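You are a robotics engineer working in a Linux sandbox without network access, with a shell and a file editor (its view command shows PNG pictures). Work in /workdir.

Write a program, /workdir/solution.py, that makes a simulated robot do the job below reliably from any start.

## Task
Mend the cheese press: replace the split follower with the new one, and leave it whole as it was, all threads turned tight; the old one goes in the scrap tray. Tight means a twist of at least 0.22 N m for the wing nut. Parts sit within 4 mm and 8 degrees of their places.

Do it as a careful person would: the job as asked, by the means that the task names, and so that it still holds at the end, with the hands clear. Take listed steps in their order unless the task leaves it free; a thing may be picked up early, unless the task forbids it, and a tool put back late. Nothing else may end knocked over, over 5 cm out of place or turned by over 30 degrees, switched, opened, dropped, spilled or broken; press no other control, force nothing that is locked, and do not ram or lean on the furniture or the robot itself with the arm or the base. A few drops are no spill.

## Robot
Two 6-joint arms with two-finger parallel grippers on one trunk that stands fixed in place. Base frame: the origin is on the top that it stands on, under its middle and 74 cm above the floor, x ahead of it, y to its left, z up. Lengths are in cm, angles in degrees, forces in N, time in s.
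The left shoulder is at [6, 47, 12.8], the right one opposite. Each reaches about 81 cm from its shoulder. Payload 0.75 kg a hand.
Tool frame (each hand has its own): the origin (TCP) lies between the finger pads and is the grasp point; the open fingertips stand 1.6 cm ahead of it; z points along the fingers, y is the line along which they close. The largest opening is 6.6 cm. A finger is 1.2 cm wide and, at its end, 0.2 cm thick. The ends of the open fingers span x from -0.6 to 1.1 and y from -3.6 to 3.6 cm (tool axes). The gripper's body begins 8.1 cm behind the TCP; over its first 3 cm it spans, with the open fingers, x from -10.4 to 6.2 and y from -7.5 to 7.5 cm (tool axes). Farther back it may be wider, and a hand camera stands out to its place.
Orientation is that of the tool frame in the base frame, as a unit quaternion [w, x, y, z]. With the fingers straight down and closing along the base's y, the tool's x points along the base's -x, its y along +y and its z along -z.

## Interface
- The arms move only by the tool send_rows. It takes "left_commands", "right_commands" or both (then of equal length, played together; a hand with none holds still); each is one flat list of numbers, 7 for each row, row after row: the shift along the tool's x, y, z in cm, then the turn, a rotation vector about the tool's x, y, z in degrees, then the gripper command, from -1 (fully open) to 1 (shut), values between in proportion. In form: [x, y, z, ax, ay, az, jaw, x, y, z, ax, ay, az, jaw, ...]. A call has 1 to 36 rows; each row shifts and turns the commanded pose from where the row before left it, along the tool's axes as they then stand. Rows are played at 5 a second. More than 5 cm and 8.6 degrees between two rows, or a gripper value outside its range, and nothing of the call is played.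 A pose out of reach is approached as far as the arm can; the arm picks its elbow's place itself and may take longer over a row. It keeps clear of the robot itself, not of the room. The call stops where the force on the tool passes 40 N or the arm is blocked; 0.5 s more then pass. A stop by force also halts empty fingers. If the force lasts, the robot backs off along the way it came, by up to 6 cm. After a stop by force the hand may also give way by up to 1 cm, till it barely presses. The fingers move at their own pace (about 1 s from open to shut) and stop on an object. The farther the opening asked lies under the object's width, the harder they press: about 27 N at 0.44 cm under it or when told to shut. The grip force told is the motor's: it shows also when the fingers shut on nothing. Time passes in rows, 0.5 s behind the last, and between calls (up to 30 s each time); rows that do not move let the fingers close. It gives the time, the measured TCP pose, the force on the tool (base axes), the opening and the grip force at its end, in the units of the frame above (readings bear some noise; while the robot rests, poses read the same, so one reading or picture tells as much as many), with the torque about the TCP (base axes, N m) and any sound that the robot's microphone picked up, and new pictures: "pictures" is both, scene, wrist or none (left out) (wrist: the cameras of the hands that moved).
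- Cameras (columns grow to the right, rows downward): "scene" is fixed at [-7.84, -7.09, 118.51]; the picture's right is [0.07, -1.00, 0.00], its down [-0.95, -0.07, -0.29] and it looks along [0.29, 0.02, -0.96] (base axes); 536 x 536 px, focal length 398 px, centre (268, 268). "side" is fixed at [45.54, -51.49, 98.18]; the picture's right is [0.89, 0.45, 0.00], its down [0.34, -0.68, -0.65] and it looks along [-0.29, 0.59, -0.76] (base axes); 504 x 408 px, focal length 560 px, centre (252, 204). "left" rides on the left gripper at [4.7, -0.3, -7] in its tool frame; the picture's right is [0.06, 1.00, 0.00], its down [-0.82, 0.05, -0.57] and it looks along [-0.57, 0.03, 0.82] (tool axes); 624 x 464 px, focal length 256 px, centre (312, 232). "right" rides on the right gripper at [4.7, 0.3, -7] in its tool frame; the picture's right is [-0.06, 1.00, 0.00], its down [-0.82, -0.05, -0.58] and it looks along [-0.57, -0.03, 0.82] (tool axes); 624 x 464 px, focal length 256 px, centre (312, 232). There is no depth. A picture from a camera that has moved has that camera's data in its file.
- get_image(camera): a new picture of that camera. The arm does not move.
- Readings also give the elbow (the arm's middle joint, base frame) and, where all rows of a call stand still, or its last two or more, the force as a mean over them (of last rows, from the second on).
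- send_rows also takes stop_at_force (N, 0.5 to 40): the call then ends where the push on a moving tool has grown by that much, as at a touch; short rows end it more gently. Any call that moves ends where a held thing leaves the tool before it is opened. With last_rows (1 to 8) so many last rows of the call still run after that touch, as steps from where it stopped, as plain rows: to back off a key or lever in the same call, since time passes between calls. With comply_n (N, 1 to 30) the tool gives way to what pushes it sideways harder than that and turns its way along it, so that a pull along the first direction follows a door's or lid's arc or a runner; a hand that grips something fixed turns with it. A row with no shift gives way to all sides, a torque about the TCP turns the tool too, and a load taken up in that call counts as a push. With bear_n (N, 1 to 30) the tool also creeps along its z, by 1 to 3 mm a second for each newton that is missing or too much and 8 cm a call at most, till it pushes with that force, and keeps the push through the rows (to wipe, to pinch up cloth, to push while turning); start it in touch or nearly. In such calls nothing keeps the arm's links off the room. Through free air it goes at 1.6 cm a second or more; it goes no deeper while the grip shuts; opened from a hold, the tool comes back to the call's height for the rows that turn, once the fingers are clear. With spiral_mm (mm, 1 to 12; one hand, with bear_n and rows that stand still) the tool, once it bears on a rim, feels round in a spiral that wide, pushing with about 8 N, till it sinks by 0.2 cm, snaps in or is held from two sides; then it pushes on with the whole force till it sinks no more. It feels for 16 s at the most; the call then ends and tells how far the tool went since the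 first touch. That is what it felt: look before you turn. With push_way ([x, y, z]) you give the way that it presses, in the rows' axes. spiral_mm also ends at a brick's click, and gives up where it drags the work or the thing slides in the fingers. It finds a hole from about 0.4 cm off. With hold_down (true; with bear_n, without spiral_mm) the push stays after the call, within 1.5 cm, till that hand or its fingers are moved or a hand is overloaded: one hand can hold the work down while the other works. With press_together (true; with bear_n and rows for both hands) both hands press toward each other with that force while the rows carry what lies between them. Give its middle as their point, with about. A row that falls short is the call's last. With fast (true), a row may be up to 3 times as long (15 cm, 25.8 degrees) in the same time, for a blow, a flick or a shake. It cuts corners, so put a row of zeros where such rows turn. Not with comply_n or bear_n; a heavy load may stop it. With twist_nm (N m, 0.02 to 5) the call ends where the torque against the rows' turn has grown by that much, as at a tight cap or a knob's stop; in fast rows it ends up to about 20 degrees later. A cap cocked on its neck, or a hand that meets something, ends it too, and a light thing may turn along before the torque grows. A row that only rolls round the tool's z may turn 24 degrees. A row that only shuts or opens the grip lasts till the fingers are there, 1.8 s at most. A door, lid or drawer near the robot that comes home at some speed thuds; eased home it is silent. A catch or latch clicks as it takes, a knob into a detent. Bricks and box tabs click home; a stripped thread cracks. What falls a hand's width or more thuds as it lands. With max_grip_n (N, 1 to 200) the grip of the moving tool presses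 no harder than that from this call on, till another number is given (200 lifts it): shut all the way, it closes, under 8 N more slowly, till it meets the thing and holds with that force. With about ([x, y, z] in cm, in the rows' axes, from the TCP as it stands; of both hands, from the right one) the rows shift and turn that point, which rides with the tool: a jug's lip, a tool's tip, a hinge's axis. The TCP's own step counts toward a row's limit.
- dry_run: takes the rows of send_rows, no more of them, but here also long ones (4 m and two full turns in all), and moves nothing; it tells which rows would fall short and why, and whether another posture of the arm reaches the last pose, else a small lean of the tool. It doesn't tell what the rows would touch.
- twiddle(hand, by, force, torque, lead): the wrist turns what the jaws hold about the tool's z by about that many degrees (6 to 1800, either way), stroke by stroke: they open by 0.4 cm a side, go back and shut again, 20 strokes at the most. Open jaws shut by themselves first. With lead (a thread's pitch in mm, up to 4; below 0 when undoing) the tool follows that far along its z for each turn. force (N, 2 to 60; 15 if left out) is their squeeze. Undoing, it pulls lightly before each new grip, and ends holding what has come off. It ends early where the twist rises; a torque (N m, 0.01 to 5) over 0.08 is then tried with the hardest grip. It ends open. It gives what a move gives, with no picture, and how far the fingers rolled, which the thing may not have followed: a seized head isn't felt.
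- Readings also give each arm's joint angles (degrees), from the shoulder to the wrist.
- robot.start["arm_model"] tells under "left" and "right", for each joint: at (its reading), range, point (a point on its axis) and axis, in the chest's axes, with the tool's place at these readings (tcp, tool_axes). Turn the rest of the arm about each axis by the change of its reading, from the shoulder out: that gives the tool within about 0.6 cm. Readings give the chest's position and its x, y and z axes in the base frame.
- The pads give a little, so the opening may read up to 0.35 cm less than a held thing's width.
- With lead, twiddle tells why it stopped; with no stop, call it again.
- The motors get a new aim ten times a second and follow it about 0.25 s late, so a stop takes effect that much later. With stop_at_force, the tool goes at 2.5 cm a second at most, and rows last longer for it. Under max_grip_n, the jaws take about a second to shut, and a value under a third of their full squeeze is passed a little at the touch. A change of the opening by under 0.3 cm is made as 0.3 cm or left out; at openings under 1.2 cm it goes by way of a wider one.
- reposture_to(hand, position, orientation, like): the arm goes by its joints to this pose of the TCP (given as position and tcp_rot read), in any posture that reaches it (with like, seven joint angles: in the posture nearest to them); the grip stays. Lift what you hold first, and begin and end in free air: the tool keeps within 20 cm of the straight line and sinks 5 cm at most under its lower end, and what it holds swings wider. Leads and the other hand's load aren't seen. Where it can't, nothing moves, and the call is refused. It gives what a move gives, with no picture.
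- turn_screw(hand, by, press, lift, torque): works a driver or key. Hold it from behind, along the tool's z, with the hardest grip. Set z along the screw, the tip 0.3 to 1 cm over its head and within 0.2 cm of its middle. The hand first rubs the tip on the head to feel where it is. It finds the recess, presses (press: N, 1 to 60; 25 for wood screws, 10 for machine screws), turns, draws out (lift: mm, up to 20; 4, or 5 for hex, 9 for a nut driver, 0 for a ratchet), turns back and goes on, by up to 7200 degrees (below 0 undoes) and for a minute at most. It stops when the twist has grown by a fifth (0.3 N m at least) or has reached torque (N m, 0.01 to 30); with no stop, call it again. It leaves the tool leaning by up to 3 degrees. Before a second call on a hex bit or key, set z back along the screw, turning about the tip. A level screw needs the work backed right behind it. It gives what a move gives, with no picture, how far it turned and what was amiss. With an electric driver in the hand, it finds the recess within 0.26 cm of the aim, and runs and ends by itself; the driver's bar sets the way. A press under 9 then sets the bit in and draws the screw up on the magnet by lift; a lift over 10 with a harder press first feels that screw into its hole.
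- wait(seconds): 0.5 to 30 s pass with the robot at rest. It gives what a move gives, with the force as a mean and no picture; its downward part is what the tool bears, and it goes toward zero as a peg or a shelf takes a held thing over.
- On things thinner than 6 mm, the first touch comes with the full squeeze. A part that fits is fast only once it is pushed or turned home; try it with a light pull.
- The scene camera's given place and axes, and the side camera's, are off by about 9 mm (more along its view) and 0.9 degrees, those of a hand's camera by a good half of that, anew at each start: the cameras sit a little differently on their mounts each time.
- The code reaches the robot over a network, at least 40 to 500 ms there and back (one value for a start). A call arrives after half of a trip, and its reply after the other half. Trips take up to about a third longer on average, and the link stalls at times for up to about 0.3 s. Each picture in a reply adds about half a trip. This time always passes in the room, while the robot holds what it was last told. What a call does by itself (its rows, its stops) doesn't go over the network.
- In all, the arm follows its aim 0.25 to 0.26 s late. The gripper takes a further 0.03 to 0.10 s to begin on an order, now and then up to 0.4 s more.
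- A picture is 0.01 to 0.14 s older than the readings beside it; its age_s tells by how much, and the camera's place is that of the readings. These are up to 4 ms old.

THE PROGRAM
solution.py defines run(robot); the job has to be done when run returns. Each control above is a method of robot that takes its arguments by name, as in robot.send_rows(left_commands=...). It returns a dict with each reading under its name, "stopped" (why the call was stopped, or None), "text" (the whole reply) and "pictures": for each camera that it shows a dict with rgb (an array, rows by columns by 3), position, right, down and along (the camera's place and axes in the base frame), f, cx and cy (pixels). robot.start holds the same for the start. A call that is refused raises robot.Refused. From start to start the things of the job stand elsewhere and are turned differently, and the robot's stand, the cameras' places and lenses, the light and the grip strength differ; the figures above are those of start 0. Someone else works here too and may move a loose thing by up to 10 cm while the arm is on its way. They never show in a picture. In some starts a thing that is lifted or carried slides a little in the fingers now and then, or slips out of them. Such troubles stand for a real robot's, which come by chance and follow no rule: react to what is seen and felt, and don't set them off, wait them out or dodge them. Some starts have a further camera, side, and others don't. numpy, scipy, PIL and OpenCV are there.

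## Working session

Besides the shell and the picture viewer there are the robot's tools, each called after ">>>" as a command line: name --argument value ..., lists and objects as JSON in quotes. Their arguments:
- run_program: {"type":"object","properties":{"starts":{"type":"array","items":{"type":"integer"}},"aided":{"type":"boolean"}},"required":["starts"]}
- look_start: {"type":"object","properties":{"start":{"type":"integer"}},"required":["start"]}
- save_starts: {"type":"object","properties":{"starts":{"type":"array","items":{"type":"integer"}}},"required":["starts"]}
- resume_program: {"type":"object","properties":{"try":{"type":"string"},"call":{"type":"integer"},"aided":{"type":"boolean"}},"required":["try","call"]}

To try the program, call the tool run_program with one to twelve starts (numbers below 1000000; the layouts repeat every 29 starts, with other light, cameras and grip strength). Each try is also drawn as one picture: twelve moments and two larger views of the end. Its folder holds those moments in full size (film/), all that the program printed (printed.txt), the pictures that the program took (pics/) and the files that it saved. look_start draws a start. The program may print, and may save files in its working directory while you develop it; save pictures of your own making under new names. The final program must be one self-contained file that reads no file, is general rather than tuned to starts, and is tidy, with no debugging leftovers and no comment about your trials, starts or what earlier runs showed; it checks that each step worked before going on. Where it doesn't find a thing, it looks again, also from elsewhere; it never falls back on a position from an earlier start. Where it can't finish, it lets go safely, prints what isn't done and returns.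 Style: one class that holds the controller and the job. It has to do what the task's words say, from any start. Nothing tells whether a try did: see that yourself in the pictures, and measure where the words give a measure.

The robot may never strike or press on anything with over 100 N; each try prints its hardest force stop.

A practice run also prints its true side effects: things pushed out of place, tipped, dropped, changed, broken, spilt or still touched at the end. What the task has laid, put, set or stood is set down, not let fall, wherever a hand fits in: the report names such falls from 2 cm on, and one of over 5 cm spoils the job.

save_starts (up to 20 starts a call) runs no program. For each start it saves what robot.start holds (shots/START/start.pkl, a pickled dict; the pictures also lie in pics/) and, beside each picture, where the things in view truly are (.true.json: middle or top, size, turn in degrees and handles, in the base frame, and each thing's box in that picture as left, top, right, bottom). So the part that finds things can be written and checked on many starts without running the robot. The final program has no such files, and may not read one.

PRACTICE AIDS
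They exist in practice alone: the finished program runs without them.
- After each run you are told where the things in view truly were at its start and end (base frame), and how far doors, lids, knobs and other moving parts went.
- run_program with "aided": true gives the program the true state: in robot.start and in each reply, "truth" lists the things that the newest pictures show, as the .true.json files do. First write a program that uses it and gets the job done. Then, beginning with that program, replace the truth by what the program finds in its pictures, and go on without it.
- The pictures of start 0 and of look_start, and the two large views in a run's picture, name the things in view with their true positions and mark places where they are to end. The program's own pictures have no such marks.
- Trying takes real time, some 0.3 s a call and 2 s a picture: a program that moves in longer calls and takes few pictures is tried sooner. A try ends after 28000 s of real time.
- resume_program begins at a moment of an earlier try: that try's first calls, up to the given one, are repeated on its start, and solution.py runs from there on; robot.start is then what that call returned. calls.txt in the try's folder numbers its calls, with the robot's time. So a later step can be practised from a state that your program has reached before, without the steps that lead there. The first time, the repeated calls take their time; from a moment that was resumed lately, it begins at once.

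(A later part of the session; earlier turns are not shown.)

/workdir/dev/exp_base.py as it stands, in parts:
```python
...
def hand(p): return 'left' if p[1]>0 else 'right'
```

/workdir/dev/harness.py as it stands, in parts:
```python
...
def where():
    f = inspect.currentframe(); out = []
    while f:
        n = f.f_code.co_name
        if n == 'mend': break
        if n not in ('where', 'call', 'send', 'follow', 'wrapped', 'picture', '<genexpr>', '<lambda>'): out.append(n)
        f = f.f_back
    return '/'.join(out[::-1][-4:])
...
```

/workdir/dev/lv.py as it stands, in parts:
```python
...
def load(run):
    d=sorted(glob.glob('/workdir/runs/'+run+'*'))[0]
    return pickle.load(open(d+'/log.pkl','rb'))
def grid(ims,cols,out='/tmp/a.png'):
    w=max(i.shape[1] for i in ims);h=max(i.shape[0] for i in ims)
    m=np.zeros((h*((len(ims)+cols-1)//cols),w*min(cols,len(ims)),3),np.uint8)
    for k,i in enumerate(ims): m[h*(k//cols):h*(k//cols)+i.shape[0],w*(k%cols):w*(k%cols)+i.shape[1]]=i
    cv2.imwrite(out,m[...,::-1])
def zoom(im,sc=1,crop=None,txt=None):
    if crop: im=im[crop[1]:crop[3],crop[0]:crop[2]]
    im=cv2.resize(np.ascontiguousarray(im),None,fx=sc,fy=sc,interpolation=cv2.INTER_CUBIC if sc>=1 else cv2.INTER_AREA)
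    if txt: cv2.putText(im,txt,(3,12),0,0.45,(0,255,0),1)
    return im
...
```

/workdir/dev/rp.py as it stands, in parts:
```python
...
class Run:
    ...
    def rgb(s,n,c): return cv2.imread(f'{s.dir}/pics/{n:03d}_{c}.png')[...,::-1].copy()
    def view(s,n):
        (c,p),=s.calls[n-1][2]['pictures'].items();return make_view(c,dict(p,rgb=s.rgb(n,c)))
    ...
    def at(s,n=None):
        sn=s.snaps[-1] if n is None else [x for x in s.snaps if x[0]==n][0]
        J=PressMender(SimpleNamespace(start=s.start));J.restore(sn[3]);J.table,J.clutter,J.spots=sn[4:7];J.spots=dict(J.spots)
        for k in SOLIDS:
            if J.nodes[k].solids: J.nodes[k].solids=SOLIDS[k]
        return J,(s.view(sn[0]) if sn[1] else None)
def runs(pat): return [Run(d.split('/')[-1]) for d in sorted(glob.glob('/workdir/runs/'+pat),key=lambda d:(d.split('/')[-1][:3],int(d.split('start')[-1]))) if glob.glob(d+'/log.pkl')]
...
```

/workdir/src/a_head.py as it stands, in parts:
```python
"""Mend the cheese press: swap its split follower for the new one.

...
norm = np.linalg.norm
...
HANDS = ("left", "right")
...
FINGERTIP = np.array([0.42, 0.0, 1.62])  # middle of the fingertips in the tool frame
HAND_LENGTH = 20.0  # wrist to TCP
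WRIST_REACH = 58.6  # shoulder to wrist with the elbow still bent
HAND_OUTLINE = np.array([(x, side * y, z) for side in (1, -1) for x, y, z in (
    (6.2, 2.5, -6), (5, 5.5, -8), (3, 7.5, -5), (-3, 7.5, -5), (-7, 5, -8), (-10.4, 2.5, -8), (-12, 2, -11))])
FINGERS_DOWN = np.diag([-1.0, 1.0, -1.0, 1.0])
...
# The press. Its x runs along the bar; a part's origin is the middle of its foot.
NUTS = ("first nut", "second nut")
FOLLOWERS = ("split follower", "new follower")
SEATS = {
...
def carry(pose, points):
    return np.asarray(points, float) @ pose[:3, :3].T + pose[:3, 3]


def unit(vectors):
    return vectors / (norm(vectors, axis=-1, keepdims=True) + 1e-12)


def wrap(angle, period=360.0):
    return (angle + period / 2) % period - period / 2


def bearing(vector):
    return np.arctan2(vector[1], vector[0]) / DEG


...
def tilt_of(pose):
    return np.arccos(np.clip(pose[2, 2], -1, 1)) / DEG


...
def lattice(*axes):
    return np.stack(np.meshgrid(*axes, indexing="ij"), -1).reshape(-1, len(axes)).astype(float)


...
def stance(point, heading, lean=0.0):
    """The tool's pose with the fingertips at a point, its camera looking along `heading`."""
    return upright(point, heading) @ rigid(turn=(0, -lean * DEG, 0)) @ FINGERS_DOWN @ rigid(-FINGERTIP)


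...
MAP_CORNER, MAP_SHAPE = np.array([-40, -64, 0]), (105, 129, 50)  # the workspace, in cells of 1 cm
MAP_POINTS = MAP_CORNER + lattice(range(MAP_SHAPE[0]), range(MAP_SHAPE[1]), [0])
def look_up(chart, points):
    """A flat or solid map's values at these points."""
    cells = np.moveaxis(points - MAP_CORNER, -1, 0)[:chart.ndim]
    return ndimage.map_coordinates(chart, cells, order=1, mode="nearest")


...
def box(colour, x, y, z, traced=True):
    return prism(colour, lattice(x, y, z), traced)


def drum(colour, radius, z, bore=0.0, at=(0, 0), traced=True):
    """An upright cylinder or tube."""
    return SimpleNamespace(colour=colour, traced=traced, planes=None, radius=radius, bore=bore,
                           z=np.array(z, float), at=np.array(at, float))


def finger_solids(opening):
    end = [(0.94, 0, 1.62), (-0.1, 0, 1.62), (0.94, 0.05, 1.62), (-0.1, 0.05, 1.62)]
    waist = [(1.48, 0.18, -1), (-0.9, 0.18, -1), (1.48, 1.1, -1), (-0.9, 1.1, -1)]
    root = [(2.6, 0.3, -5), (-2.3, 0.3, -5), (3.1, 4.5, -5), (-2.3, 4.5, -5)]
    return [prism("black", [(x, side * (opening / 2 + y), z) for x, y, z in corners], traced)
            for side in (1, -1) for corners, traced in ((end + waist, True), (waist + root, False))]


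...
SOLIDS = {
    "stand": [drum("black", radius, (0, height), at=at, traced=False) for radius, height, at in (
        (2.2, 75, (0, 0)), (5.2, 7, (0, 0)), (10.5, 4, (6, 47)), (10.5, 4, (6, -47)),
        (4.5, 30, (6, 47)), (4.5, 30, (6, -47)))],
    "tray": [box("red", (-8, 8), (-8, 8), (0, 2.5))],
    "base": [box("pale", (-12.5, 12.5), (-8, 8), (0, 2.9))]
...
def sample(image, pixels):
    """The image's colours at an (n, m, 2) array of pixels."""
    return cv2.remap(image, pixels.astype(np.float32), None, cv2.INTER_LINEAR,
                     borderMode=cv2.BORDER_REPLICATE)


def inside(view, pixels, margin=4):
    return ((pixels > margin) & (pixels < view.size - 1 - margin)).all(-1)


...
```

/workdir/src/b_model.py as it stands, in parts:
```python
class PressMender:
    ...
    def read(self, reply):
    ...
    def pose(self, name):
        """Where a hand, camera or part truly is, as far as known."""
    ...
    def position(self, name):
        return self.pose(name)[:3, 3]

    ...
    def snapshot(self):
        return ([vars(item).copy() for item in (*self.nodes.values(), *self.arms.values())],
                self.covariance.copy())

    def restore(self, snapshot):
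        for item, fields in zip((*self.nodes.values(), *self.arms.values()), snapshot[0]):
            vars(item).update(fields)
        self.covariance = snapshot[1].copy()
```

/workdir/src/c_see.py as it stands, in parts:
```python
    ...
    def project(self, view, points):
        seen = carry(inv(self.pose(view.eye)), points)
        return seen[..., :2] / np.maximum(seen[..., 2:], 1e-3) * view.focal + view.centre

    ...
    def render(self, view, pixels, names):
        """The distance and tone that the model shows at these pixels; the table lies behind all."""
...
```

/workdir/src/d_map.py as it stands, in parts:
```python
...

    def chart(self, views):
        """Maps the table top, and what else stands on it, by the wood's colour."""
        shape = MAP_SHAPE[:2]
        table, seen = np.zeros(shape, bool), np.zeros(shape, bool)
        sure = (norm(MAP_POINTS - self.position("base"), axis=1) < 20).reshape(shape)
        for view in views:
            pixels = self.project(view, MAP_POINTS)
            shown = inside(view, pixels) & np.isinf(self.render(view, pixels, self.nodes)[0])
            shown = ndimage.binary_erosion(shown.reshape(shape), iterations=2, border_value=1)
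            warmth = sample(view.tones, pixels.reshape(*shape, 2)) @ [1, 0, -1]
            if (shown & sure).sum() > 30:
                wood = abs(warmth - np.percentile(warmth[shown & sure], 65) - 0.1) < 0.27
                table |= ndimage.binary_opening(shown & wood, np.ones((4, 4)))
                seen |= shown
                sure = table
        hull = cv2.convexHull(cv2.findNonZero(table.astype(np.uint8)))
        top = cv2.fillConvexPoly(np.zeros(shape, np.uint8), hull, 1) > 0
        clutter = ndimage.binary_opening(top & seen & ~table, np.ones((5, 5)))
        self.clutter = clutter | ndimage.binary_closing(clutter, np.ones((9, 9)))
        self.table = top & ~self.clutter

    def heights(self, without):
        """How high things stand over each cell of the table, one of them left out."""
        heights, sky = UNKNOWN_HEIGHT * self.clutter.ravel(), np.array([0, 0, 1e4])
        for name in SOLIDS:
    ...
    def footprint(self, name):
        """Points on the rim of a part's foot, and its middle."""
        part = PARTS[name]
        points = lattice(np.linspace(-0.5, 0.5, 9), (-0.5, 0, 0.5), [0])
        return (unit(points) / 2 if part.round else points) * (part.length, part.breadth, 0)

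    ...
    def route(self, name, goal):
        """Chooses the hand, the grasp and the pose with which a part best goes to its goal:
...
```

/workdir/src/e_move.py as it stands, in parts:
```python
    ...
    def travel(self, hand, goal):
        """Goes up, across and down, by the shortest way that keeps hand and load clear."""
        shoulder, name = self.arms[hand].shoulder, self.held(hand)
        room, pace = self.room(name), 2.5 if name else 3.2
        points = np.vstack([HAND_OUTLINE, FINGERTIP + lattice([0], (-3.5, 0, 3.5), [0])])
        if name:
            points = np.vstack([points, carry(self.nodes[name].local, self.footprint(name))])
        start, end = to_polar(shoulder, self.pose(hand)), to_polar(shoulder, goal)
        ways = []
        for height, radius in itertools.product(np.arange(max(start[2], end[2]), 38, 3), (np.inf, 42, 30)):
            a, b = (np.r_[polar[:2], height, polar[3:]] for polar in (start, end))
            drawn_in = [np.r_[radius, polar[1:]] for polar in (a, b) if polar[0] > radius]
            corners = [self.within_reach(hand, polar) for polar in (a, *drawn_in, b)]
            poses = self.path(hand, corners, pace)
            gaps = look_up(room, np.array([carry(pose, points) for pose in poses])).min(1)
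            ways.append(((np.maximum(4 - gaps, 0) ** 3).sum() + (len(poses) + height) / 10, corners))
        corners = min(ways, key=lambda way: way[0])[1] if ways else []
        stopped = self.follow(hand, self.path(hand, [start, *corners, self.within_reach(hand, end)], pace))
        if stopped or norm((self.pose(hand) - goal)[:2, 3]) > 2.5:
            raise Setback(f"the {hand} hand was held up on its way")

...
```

```bash
cd /workdir && grep -h -E '!!!!|END' runs/007_*/printed.txt; cut -c1-330 runs/007_start10/printed.txt | head -32; cd dev; cat > t7.py <<'EOF'
from rp import *
ims=[]
for R in runs(sys.argv[1]):
    n=[s[0] for s in R.snaps if 'chart' in s[2]][-1]
    J,_=R.at(n);t=time.time()
    vs=[s[0] for s in R.snaps if 'chart' in s[2]][-3:]
    def gen():
        for k in vs:
            v=R.view(k)
            for h in HANDS: J.nodes[h].solids=finger_solids(6.6) if v.eye.startswith(h) else []
            yield v
    J.chart(gen())
    line=R.name;plans=[]
    def plan(n,*goals):
        global line
        for g in goals:
            r=J.route(n,g)
            if r: break
        if not r: line+=f' | {n[:5]} NONE';return
        line+=f' | {n[:5]} {g[:3]} {r.hand[0]} {r.cost:.0f} L{180-tilt_of(r.grasp):.0f}';plans.append((n,r));return r
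    for n,g in (('split follower',('tray','relay')),('bar',('table',)),('block',('table',)),('first nut',('table',)),('second nut',('table',))): plan(n,*g)
    J.spots.pop('split follower',0)
    h=J.heights(None)
    for n in NUTS+('bar','block'): J.nodes[n].solids=[]
    plan('new follower','press','relay')
    im=np.dstack([J.table*120+h.clip(0,27)*5,J.table*100+h.clip(0,27)*2+(h>.3)*50,h.clip(0,27)*9]).clip(0,255).astype(np.uint8)[::-1,::-1]
    im=cv2.resize(im,None,fx=3,fy=3,interpolation=cv2.INTER_NEAREST);cv2.putText(im,R.name,(3,12),0,.45,(0,255,0))
    px=lambda P:(((MAP_CORNER+MAP_SHAPE-.5-P)[:,1::-1])*3).astype(np.int32)
    for n,r in plans:
        T=J.pose(r.parent)@r.local
        cv2.polylines(im,[cv2.convexHull(px(carry(T,J.footprint(n))))],True,(255,255,255))
        cv2.polylines(im,[cv2.convexHull(px(carry(T@r.grasp,HAND_OUTLINE)))],True,(0,200,0))
    ims.append(im);print(line,'%.1fs'%(time.time()-t))
grid(ims,4)
EOF
python3 t7.py '007*'
```

```text
END clock 25.2 real 34 cpu 7 pictures 11
END clock 33.1 real 40 cpu 7 pictures 11
END clock 23.4 real 34 cpu 8 pictures 11
END clock 37.2 real 43 cpu 8 pictures 11
END clock 25.6 real 33 cpu 7 pictures 11
END clock 35.8 real 44 cpu 8 pictures 11
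END clock 26.0 real 36 cpu 7 pictures 11
END clock 26.9 real 35 cpu 7 pictures 11
END clock 30.8 real 37 cpu 6 pictures 11
END clock 33.6 real 41 cpu 7 pictures 11
END clock 29.6 real 37 cpu 7 pictures 11
END clock 28.9 real 37 cpu 7 pictures 11
  FIT 1 survey/calibrate_camera {'left': 0.88} 
2 t3 survey/rest/travel r 6 [ 29.83 -46.85  31.77] F [7.9 1.5 6.2] Tz -0.08 w 6.61 
  FIT 3 survey/calibrate_camera {'right': 0.89} 
  FIT 4 survey/find {'bar': 0.97, 'base': 0.93, 'block': 0.72, 'first ': 0.79, 'mould': 0.85, 'pan': 0.67, 'second': 0.87, 'split ': 0.47}  | bar [-0.21  0.11  0.  ] y-0.4 | base [-0.2   0.11 -0.05] y-0.4 | block [-0.21  0.11  0.  ] | first nut [-0.04  0.11  0.02] y-0.0 | mould [-0.21  0.12 -0.  ] | second nut [-0.36  0.12  0.02
  FIT 4 survey/find {'tray': 0.57}  | tray [-0.64  0.45  0.  ]
  FIT 4 survey/find {'new fo': 0.94}  | new follower [ 0.11  0.35 -0.05]
5 t13 survey/reach/travel r 17 [  2.02 -24.87  28.33] F [-1.3  7.8  5.5] Tz 0.03 w 6.61 
  FIT 6 survey/first_look {'bar': 0.65, 'base': 0.91, 'block': 0.74, 'first ': 0.76, 'mould': 0.92, 'new fo': 0.81, 'pan': 0.37, 'right': 0.96, 'second': 0.78, 'split ': 0.76, 'tray': 0.32}  | bar [-0.66  0.15  0.  ] y-0.5 | base [-0.65  0.15 -0.05] y-0.5 | block [-0.65  0.16  0.  ] | first nut [-0.48  0.15  0.02] y0.6 | mould [
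7 t16 survey/roll r 3 [  2.04 -24.84  28.29] F [-1.4  4.8  2.5] Tz 0.01 w 6.61 
  FIT 8 survey/look {'bar': 0.96, 'base': 0.9, 'block': 0.96, 'first ': 0.74, 'mould': 0.82, 'new fo': 0.75, 'pan': 0.25, 'right': 0.97, 'second': 0.63, 'split ': 0.55, 'tray': 0.32}  | bar [-0.72  0.15  0.  ] y-0.4 | base [-0.72  0.15 -0.05] y-0.4 | block [-0.72  0.15  0.  ] | first nut [-0.56  0.15  0.02] y0.5 | mould [-0.73  
9 t21 survey/rest/travel r 17 [ 30.25 -48.01  31.18] F [-6.1  0.5 -5.6] Tz -0.07 w 6.61 
10 t26 survey/reach/travel l 19 [ 0.28 25.75 28.73] F [-1.9 -7.3  7.2] Tz -0.01 w 6.61 
  FIT 11 survey/first_look {'bar': 0.71, 'base': 0.57, 'first ': 0.43, 'left': 0.99, 'mould': 0.7, 'new fo': 0.19, 'pan': 0.33, 'split ': 1.0, 'tray': 0.58}  | bar [-0.64  0.14  0.  ] y-0.6 | base [-0.64  0.15 -0.05] y-0.6 | first nut [-0.44  0.13  0.02] y0.1 | mould [-0.65  0.14  0.  ] | new follower [-0.13  0.47 -0.05] | split
12 t28 survey/roll l 3 [ 0.36 25.74 28.68] F [-1.2 -5.4  2.9] Tz -0.01 w 6.61 
  FIT 13 survey/look {'bar': 0.36, 'base': 0.78, 'left': 0.98, 'mould': 0.92, 'new fo': 0.15, 'pan': 0.62, 'tray': 0.86}  | bar [-0.64  0.28  0.  ] y-0.8 | base [-0.64  0.28 -0.05] y-0.8 | mould [-0.65  0.27  0.  ] | new follower [ 0.02  0.73 -0.05] | tray [-0.52  0.74 -0.  ]
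14 t33 survey/rest/travel l 16 [30.87 47.62 30.22] F [-6.3 -0.2 -6.2] Tz 0.0 w 6.61 
END clock 33.1 real 40 cpu 7 pictures 11
                                                                                                                                                                                                                                                                                                                                          [ WARN:0@0.246] global loadsave.cpp:275 findDecoder imread_('/workdir/runs/007_start0/pics/017_right.png'): can't open/read file: check file path/integrity
Traceback (most recent call last):
  File "/workdir/dev/t7.py", line 5, in <module>
    J,_=R.at(n);t=time.time()
        ~~~~^^^
  File "/workdir/dev/rp.py", line 19, in at
    return J,(s.view(sn[0]) if sn[1] else None)
              ~~~~~~^^^^^^^
  File "/workdir/dev/rp.py", line 12, in view
    (c,p),=s.calls[n-1][2]['pictures'].items();return make_view(c,dict(p,rgb=s.rgb(n,c)))
                                                                             ~~~~~^^^^^
  File "/workdir/dev/rp.py", line 10, in rgb
    def rgb(s,n,c): return cv2.imread(f'{s.dir}/pics/{n:03d}_{c}.png')[...,::-1].copy()
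                           ~~~~~~~~~~~~~~~~~~~~~~~~~~~~~~~~~~~~~~~~~~~^^^^^^^^^^
TypeError: 'NoneType' object is not subscriptable
```

View /tmp/a.png

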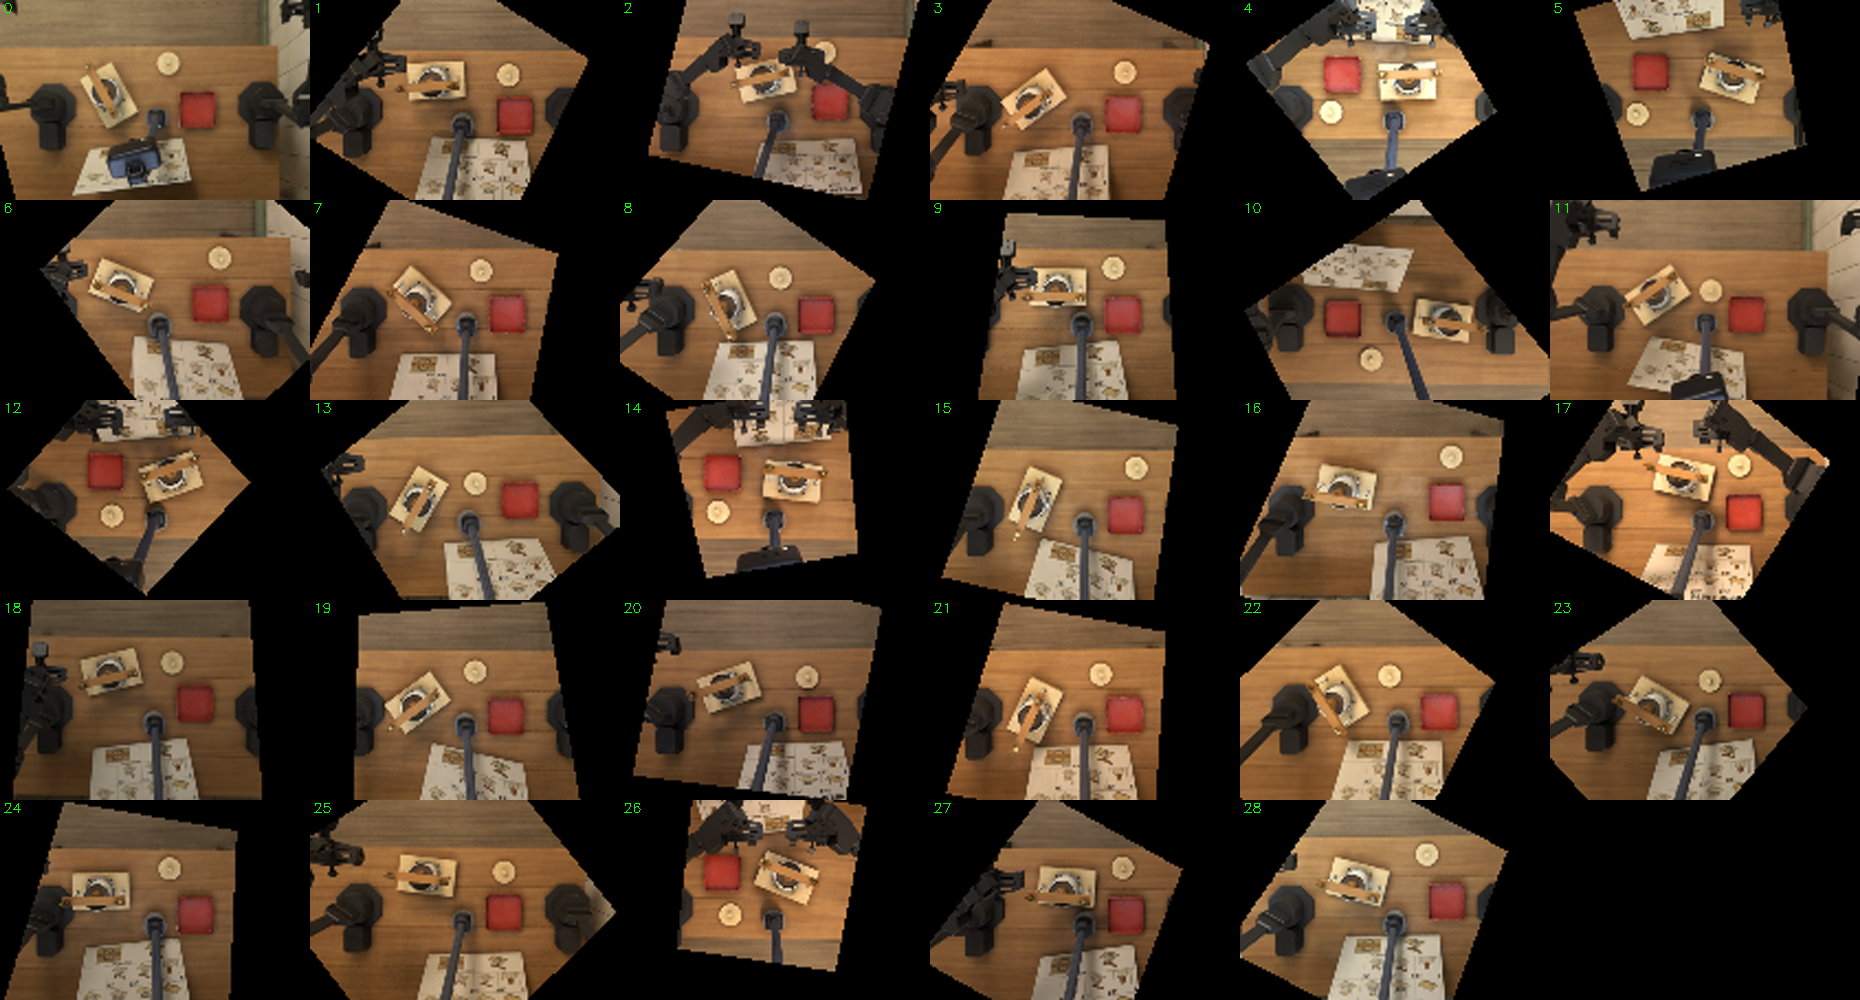

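```bash
cd /workdir && ls runs/007_start0/pics/*.png | xargs -n1 basename | tr '\n' ' '; cat runs/007_start0/calls.txt | tr '\n' ';'
```

```text
000_left.png 000_right.png 000_scene.png 000_side.png 002_left.png 003_right.png 004_scene.png 007_left.png 009_left.png 013_right.png 016_right.png 018_scene.png 019_left.png 020_right.png 1 1.5 s send_rows;2 1.6 s get_image;3 1.8 s get_image;4 2.1 s get_image;5 10.0 s send_rows;6 10.1 s get_image;7 11.8 s send_rows;8 11.9 s get_image;9 15.4 s send_rows;10 19.5 s send_rows;11 19.6 s get_image;12 21.2 s send_rows;13 21.3 s get_image;14 25.2 s send_rows;15 25.3 s get_image;16 25.4 s get_image;17 25.6 s get_image;
```

```bash
cd /workdir/dev && python3 - <<'EOF'
s=open('rp.py').read()
s=s.replace("""    def rgb(s,n,c): return cv2.imread(f'{s.dir}/pics/{n:03d}_{c}.png')[...,::-1].copy()
""","""    def rgb(s,n,c):
        fs=sorted(glob.glob(f'{s.dir}/pics/*_{c}.png'),key=lambda f:int(f.split('/')[-1].split('_')[0]))
        return cv2.imread(fs[sum(c in x[2]['pictures'] for x in s.calls[:n])])[...,::-1].copy()
""")
open('rp.py','w').write(s)
EOF
python3 t7.py '007*'
```

```text
007_start0 | split rel l 10 L0 | bar tab l 3 L0 | block tab l 2 L0 | first tab l 3 L0 | secon tab l 6 L0 | new f pre l 3 L7 2.2s
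007_start2 | split tra r 14 L7 | bar tab l 1 L0 | block tab l 2 L0 | first tab l 1 L0 | secon tab r 2 L0 | new f pre r 3 L7 1.4s
007_start4 | split tra l 12 L7 | bar tab r 2 L0 | block tab r 2 L0 | first tab l 2 L0 | secon tab r 2 L0 | new f NONE 2.2s
007_start5 | split rel r 20 L0 | bar tab r 1 L0 | block tab r 1 L0 | first tab r 2 L0 | secon tab r 1 L0 | new f NONE 2.9s
007_start9 | split tra r 15 L21 | bar tab l 2 L0 | block tab l 2 L0 | first tab l 2 L0 | secon tab r 4 L0 | new f pre r 8 L21 1.4s
007_start10 | split rel r 22 L0 | bar tab r 1 L0 | block tab r 1 L0 | first NONE | secon tab r 1 L0 | new f pre r 12 L21 2.5s
007_start13 | split rel l 11 L0 | bar tab l 1 L0 | block tab l 2 L0 | first tab l 2 L0 | secon tab l 2 L0 | new f pre l 2 L0 2.0s
007_start17 | split rel l 17 L0 | bar tab l 3 L0 | block tab l 3 L0 | first tab l 4 L0 | secon tab r 3 L0 | new f pre r 6 L14 1.6s
007_start19 | split rel l 17 L0 | bar tab l 1 L0 | block tab l 1 L0 | first tab l 2 L0 | secon tab l 2 L0 | new f pre l 2 L7 2.1s
007_start22 | split rel l 18 L7 | bar tab l 2 L0 | block tab l 2 L0 | first tab l 3 L0 | secon tab l 5 L0 | new f pre l 2 L0 2.0s
007_start23 | split rel l 13 L0 | bar tab l 1 L0 | block tab l 2 L0 | first tab l 1 L0 | secon tab l 8 L0 | new f pre l 1 L7 2.0s
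007_start26 | split tra l 11 L0 | bar tab r 1 L0 | block tab r 2 L0 | first tab l 4 L0 | secon tab r 1 L0 | new f pre l 4 L7 1.8s
```

View /tmp/a.png

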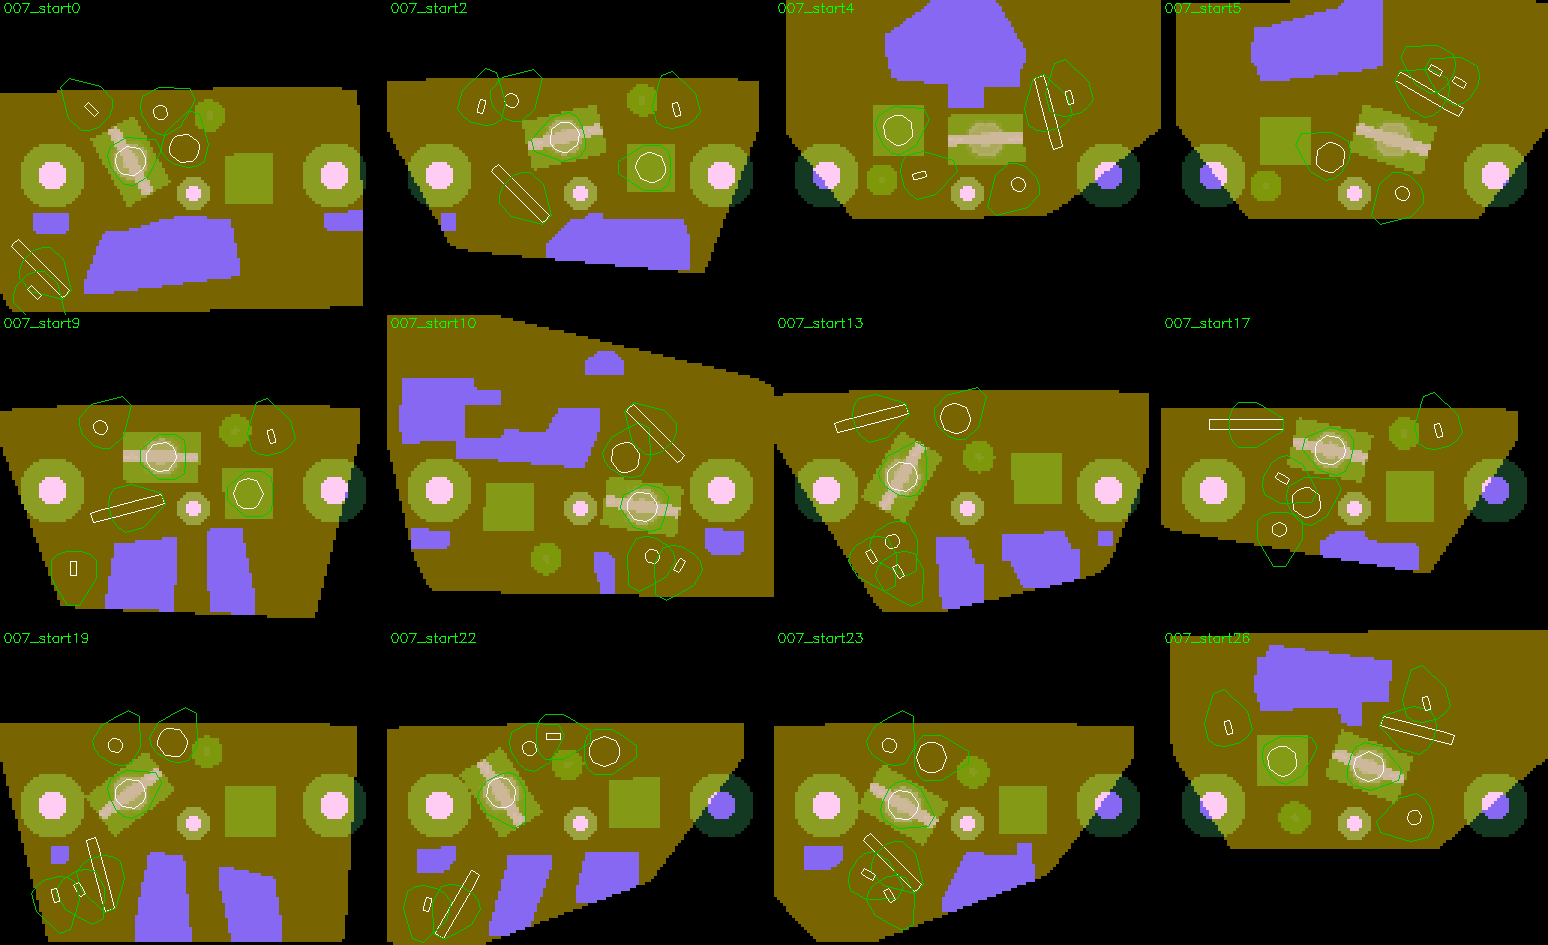

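```bash
cd /workdir/dev && ls ../runs/006_start5/film; grep -h travel ../runs/006_start5/printed.txt | tail -5 | cut -c1-150; python3 -c "
from lv import *
import pickle
s=pickle.load(open('../shots/0/start.pkl','rb'));print(s['arm_model']['left'])
r=lambda f:cv2.imread(f)[...,::-1]
ims=[zoom(r('../shots/0/pics/000_scene.png'),4,(410,140,536,260)),zoom(r('../shots/17/pics/000_scene.png'),1),zoom(r('../shots/11/pics/000_scene.png'),3,(0,90,170,250)),zoom(r('../shots/2/pics/000_side.png'),1),zoom(r('../shots/26/pics/000_side.png'),1),zoom(r('../shots/4/pics/000_side.png'),1)]
grid(ims,3)"
```

```text
00_0s.png
01_3s.png
02_8s.png
03_8s.png
04_16s.png
05_25s.png
06_32s.png
07_38s.png
08_45s.png
09_45s.png
10_50s.png
11_50s.png
13 travel t 41.4 p [16.94 10.21 28.58] p-cmd [-0.06  0.21 -0.42] rot [ 0.8 -0.6 -0. ] F [-3.4, 10.3, -7.2] T [-0.06, -0.08, 0.01] w 6.59 0.0 
15 travel t 44.9 p [ 2.72 28.98 26.03] p-cmd [-0.08 -0.42  0.03] rot [-0.5 -0.5  0.1] F [0.0, -5.5, 4.1] T [-0.3, 0.05, -0.02] w 6.59 0.0 
16 travel t 46.6 p [ 2.66 29.68 14.24] p-cmd [-0.14  0.28  0.24] rot [ 0.1  0.1 -0.2] F [-0.4, -0.2, 4.9] T [0.25, -0.1, -0.03] w 6.59 0.0 
17 travel t 48.2 p [ 2.86 29.3   7.05] p-cmd [ 0.06 -0.1   0.05] rot [-0.2  0.   0. ] F [-0.6, -0.8, 5.3] T [0.27, 0.05, 0.07] w 6.59 0.0 
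18 travel t 50.2 p [ 2.93 29.56 27.37] p-cmd [ 0.13  0.16 -0.63] rot [ 0.2 -0.   0.1] F [1.6, 5.1, -6.0] T [-0.2, 0.1, -0.05] w 6.59 0.1 
{'at': [-3.54, -11.26, 0.01, 85.56, -0.17, 106.46, -3.6], 'range': [[-175.0, 175.0], [-104.0, 70.0], [0.0, 0.0], [2.0, 178.0], [-175.0, 175.0], [-105.0, 126.0], [-175.0, 175.0]], 'point': [[6.0, 47.0, -4.8], [6.0, 47.0, 0.0], [6.0, 47.0, 0.0], [5.98, 47.0, 30.59], [25.2, 48.19, 36.0], [34.81, 48.78, 38.7], [34.67, 48.81, 28.23]], 'axis': [[0.0, 0.0, -1.0], [-0.0618, 0.9981, 0.0], [0.0, 0.0, 0.0], [-0.0618, 0.9981, 0.0], [-0.9609, -0.0595, -0.2705], [-0.0626, 0.998, 0.0029], [0.0135, -0.002, 0.9999]], 'slides': [False, False, False, False, False, False, False], 'tcp': [34.55, 48.82, 18.73], 'tool_axes': [[-0.9999, -0.0007, 0.0127], [-0.0007, 1.0, 0.002], [-0.0127, 0.002, -0.9999]]}
```

View /tmp/a.png

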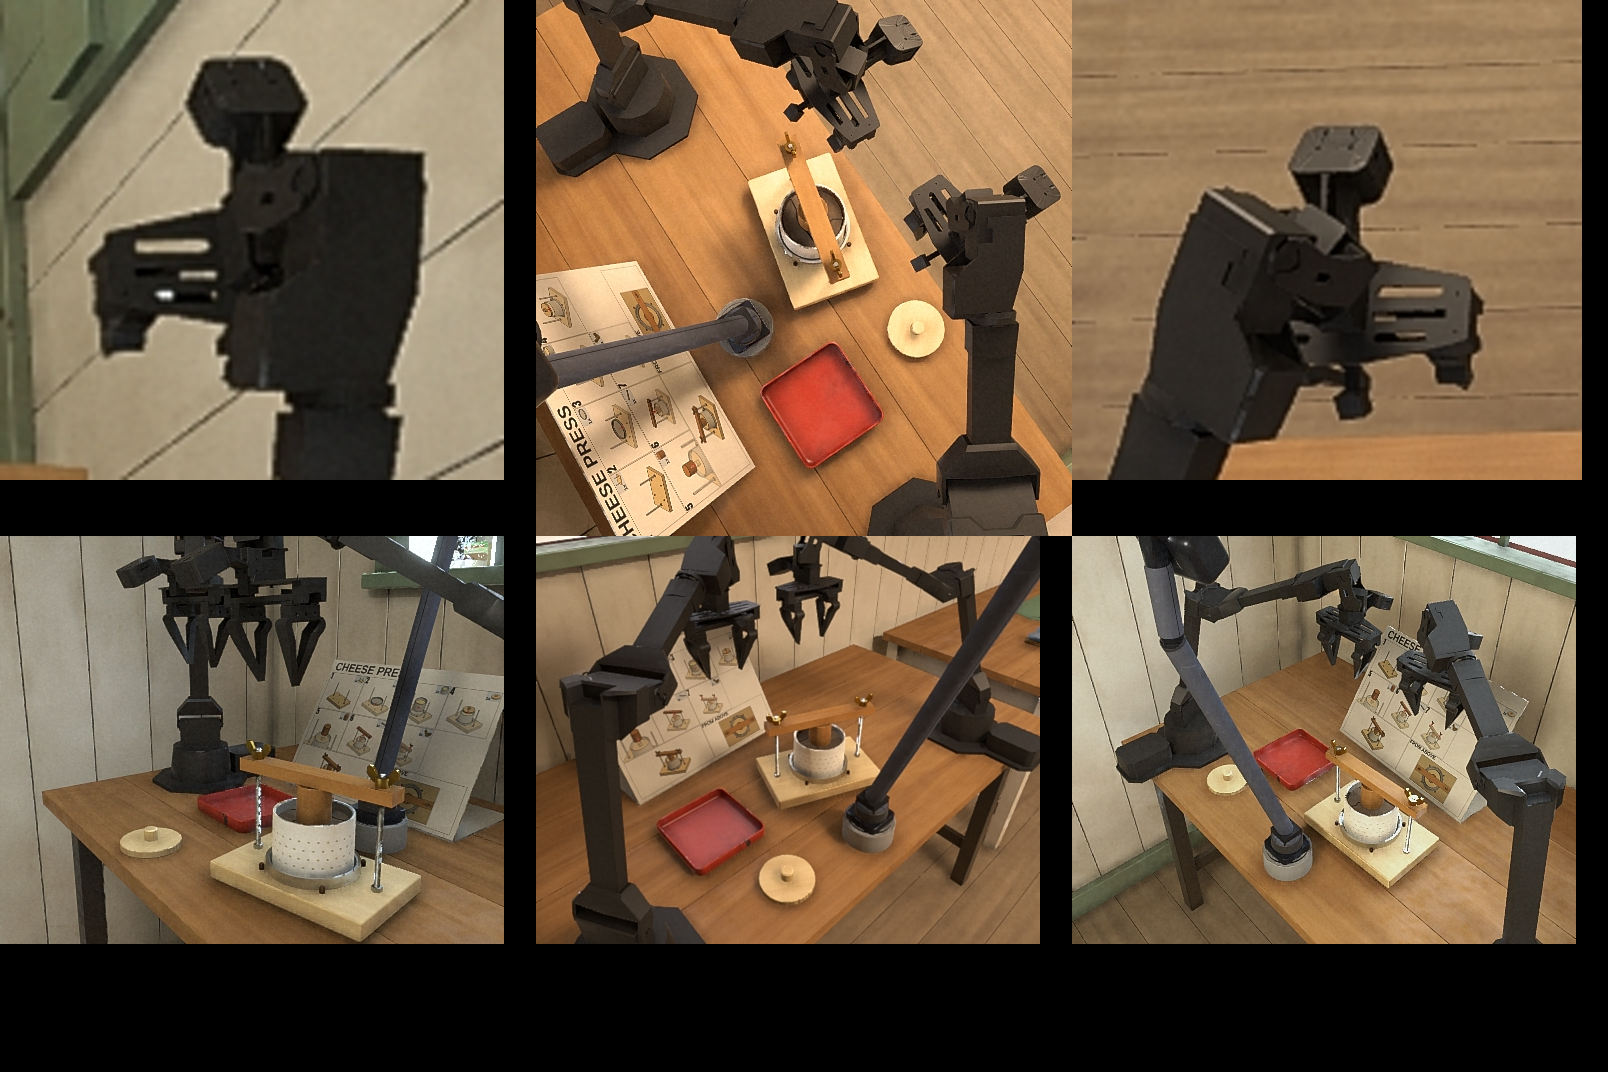

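```bash
cd /workdir/src && cat > ../dev/ed.py <<'EOF'
def sub(f,a,b,n=1):
    f='/workdir/src/'+f if '/' not in f else f
    s=open(f).read()
    assert s.count(a)>=1,('missing',f,a[:60])
    assert n==0 or s.count(a)==n,('count',s.count(a),a[:60])
    open(f,'w').write(s.replace(a,b))
def meth(f,name,new):
    """replace a whole method/function"""
    import re
    f='/workdir/src/'+f;s=open(f).read()
    m=re.search(r'^( *)def '+name+r'\(',s,re.M);assert m,name
    ind=len(m.group(1));e=re.search(r'\n\n+(?= {0,%d}[^ \n])|\n*\Z'%ind,s[m.start():])
    open(f,'w').write(s[:m.start()]+new.strip('\n')+s[m.start()+e.start():] if new else s[:m.start()]+s[m.start()+e.end():])
EOF
PYTHONPATH=../dev python3 - <<'EOF'
from ed import *
sub('a_head.py','''    (6.2, 2.5, -6), (5, 5.5, -8), (3, 7.5, -5), (-3, 7.5, -5), (-7, 5, -8), (-10.4, 2.5, -8), (-12, 2, -11))])''',
'''    (6.2, 1, -7), (3, 4, -6), (3, 7.5, -6), (-3, 7.5, -6), (-3, 4, -6), (-7, 2.2, -8), (-10.6, 2.2, -8))])''')
sub('a_head.py','''HAND_LENGTH = 20.0''','''LINK_LENGTH, LINK_RADIUS = 30.3, 3.0  # upper arm and forearm
HAND_LENGTH = 20.0''')
sub('a_head.py','''    "stand": [drum("black", radius, (0, height), at=at, traced=False) for radius, height, at in (
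        (2.2, 75, (0, 0)), (5.2, 7, (0, 0)), (10.5, 4, (6, 47)), (10.5, 4, (6, -47)),
        (4.5, 30, (6, 47)), (4.5, 30, (6, -47)))],
''','''    "stand": [drum("black", 2.2, (0, 75), traced=False), drum("black", 4.8, (0, 7), traced=False)]
    + [drum("black", radius, (0, height), at=(6, y), traced=False)
       for radius, height in ((10.5, 1), (7.5, 8), (5, 17)) for y in (47, -47)]
    + [box("black", (-14.5, 6), (y - 5.5, y + 5.5), (0, 7), traced=False) for y in (47, -47)],
''')
meth('d_map.py','chart','''
    def chart(self, views):
        """Maps the table top, and what else stands on it, by the wood's colour."""
        shape = MAP_SHAPE[:2]
        table, foreign = np.zeros(shape, bool), np.zeros(shape, bool)
        sure = (norm(MAP_POINTS - self.position("base"), axis=1) < 20).reshape(shape)
        for view in views:
            eye, pixels = self.position(view.eye), self.project(view, MAP_POINTS)
            shown = inside(view, pixels) & np.isinf(self.render(view, pixels, self.nodes)[0])
            shown &= norm(MAP_POINTS - eye, axis=1) < 1.35 * eye[2]
            shown = ndimage.binary_erosion(shown.reshape(shape), iterations=2, border_value=1)
            warmth = sample(view.tones, pixels.reshape(*shape, 2)) @ [1, 0, -1]
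            if (shown & sure).sum() > 30:
                warmth /= np.percentile(warmth[shown & sure], 65)
                table |= ndimage.binary_opening(shown & (warmth > 0.8) & (warmth < 1.5), np.ones((4, 4)))
                foreign |= shown & (warmth < 0.55)
                sure = table
        hull = cv2.convexHull(cv2.findNonZero(table.astype(np.uint8)))
        top = cv2.fillConvexPoly(np.zeros(shape, np.uint8), hull, 1)
        clutter = top & foreign & ~table
        for change, size in ((cv2.MORPH_CLOSE, 3), (cv2.MORPH_OPEN, 5), (cv2.MORPH_CLOSE, 17)):
            clutter = cv2.morphologyEx(clutter, change, np.ones((size, size), np.uint8))
        self.table, self.clutter = top > clutter, clutter > 0
''')
meth('d_map.py','strain','''
    def clearance(self, hand, poses, room, load=()):
        """How near the hand, its arm and these further points come to anything, at each pose."""
        shoulder = self.arms[hand].shoulder
        points = np.array([(0, 0, -HAND_LENGTH), *HAND_OUTLINE, *load])
        points = np.einsum("nij,pj->pni", poses[:, :3, :3], points) + poses[:, :3, 3]
        half = (points[0] - shoulder) / 2
        upward = unit([0, 0, 1] - unit(half) * unit(half)[:, 2:])
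        bend = upward * np.sqrt(np.maximum(LINK_LENGTH ** 2 - (half ** 2).sum(1, keepdims=True), 0))
        links = np.array([shoulder + (1 + t) * half + (1 - abs(t)) * bend for t in np.linspace(-0.5, 1, 10)])
        return np.minimum(look_up(room, points).min(0), look_up(room, links).min(0) - LINK_RADIUS)

    def strain(self, hand, points, heading, lean, room, rise):
        """How awkward it is to work with the fingertips at each of these points, and `rise` above."""
        pose, offsets = stance((0, 0, 0), heading, lean), points - self.arms[hand].shoulder
        poses = np.tile(pose, (len(points), 1, 1))
        poses[:, :3, 3] += points
        gap = self.clearance(hand, poses, room)
        reach = norm(offsets + carry(pose, (0, 0, -HAND_LENGTH)) + (0, 0, rise), axis=1)
        azimuth = bearing(offsets.T)
        roll = abs(wrap(heading - azimuth))
        cost = (np.maximum(abs(reach - 40) - 12, 0) ** 2 / 12 + np.maximum(5 - gap, 0) ** 2
                + (roll / 100) ** 4 + (azimuth / 140) ** 4 + (lean / 10) ** 2 / 2)
        possible = (reach < WRIST_REACH) & (roll < (40 if lean else 160)) & (abs(azimuth) < 160) & (gap > 1)
        return np.where(possible, cost, np.inf)
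''')
sub('e_move.py','''        points = np.vstack([HAND_OUTLINE, FINGERTIP + lattice([0], (-3.5, 0, 3.5), [0])])
''','''        points = FINGERTIP + lattice([0], (-3.5, 0, 3.5), [0])
''')
sub('e_move.py','''look_up(room, np.array([carry(pose, points) for pose in poses])).min(1)''','''self.clearance(hand, np.array(poses), room, points)''')
sub('/workdir/dev/t7.py',"""    for n,g in (('split follower',('tray','relay')),('bar',""","""    b=J.snapshot()
    for n in NUTS+('bar','block'): J.nodes[n].solids=[]
    plan('split follower','tray','relay');J.restore(b)
    for n,g in (('bar',""")
EOF
cd ../dev; python3 t7.py '007*'
```

```text
007_start0 | split rel l 4 L0 | bar tab l 2 L0 | block tab l 2 L0 | first tab l 3 L0 | secon tab l 6 L0 | new f pre l 4 L7 4.4s
007_start2 | split tra r 3 L7 | bar tab l 1 L0 | block tab l 3 L0 | first tab l 1 L0 | secon tab r 2 L0 | new f pre r 3 L7 2.3s
007_start4 | split tra l 3 L14 | bar tab r 1 L0 | block tab r 3 L0 | first tab l 2 L0 | secon tab r 2 L0 | new f pre l 6 L7 2.7s
007_start5 | split tra l 9 L21 | bar tab r 1 L0 | block tab r 2 L0 | first tab r 2 L0 | secon tab r 2 L0 | new f pre l 22 L21 3.0s
007_start9 | split tra r 9 L21 | bar tab l 2 L0 | block tab l 2 L0 | first tab l 2 L0 | secon tab l 4 L0 | new f pre r 9 L21 2.3s
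007_start10 | split rel r 5 L7 | bar tab r 1 L0 | block tab r 2 L0 | first NONE | secon tab r 6 L0 | new f pre r 18 L21 3.9s
007_start13 | split rel l 4 L7 | bar tab l 1 L0 | block tab l 3 L0 | first tab l 2 L0 | secon tab l 2 L0 | new f pre l 1 L7 4.0s
007_start17 | split tra r 6 L14 | bar tab l 1 L0 | block tab l 3 L0 | first tab l 2 L0 | secon tab r 3 L0 | new f pre r 6 L14 2.3s
007_start19 | split rel l 8 L7 | bar tab l 1 L0 | block tab l 3 L0 | first tab l 10 L0 | secon tab l 3 L0 | new f pre l 1 L7 4.4s
007_start22 | split rel l 9 L7 | bar tab l 3 L0 | block tab l 2 L0 | first tab l 3 L0 | secon tab l 7 L0 | new f pre l 1 L0 3.8s
007_start23 | split rel l 6 L7 | bar tab l 1 L0 | block tab l 3 L0 | first tab l 10 L0 | secon tab l 9 L0 | new f pre l 1 L7 3.8s
007_start26 | split tra l 3 L7 | bar tab r 1 L0 | block tab r 3 L0 | first tab l 3 L0 | secon tab r 1 L0 | new f pre l 3 L7 2.7s
```

View /tmp/a.png

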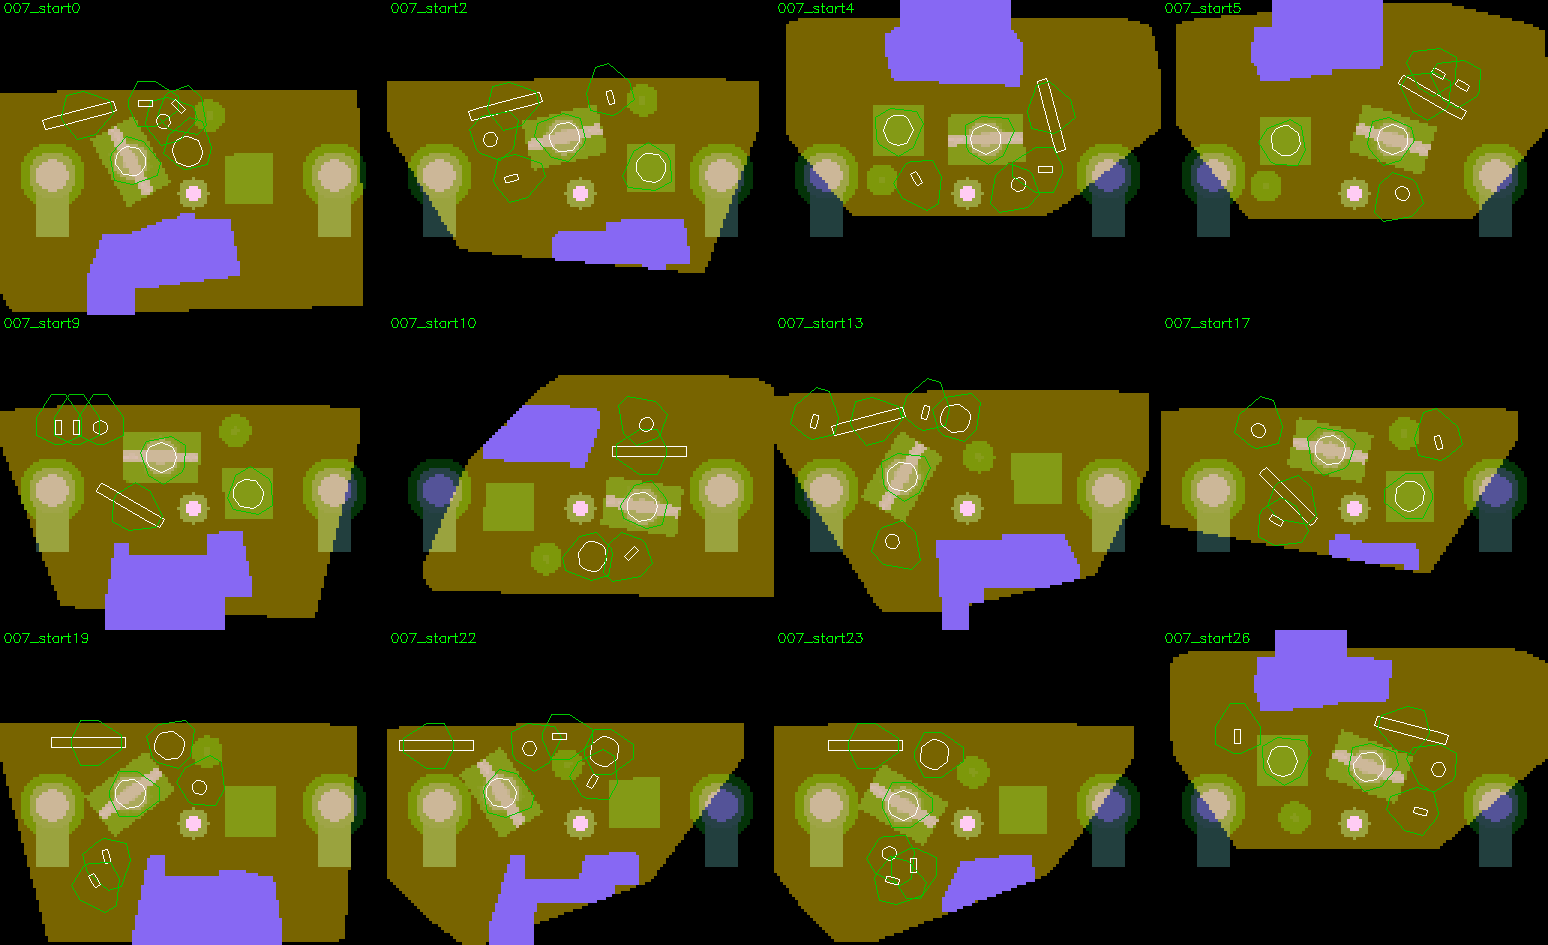

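```bash
cd /workdir/dev && cat > t8.py <<'EOF'
from rp import *
ims=[]
for R in runs('007*'):
    n=[s[0] for s in R.snaps if s[1]=='scene'][-1]
    J,v=R.at(n)
    best=[]
    z=np.arange(14,55.)
    for x0 in np.arange(-4,6,.5):
        for s in np.arange(0,.45,.02):
            px=J.project(v,np.array([np.c_[x0-s*z+dx,0*z+dy,z] for dx,dy in((1,1),(1,-1),(-1,1),(-1,-1),(0,0))]));ok=inside(v,px)
            w=sample(v.tones,px)@[1,0,-1];best.append((w[ok].mean(),x0,s))
    ims.append(np.array(best)[:,0])
    if R.name[-2:] in('10','22','t2'):
        im=(v.image-15).clip(0,255).astype(np.uint8);globals().setdefault('P',[]).append((J,v,im))
b=best[np.argmin(np.mean(ims,0))];print(b)
out=[]
for J,v,im in P:
    for p in J.project(v,np.vstack([np.c_[b[1]-b[2]*z+dx,0*z+dy,z][::3] for dx,dy in lattice((-1.5,1.5),(-1.5,1.5))])): cv2.circle(im,tuple(p.round().astype(int)),1,(0,255,0),-1)
    out.append(im)
grid(out,3)
EOF
python3 t8.py
```

```text
(np.float64(0.04102104902267456), np.float64(3.0), np.float64(0.36))
```

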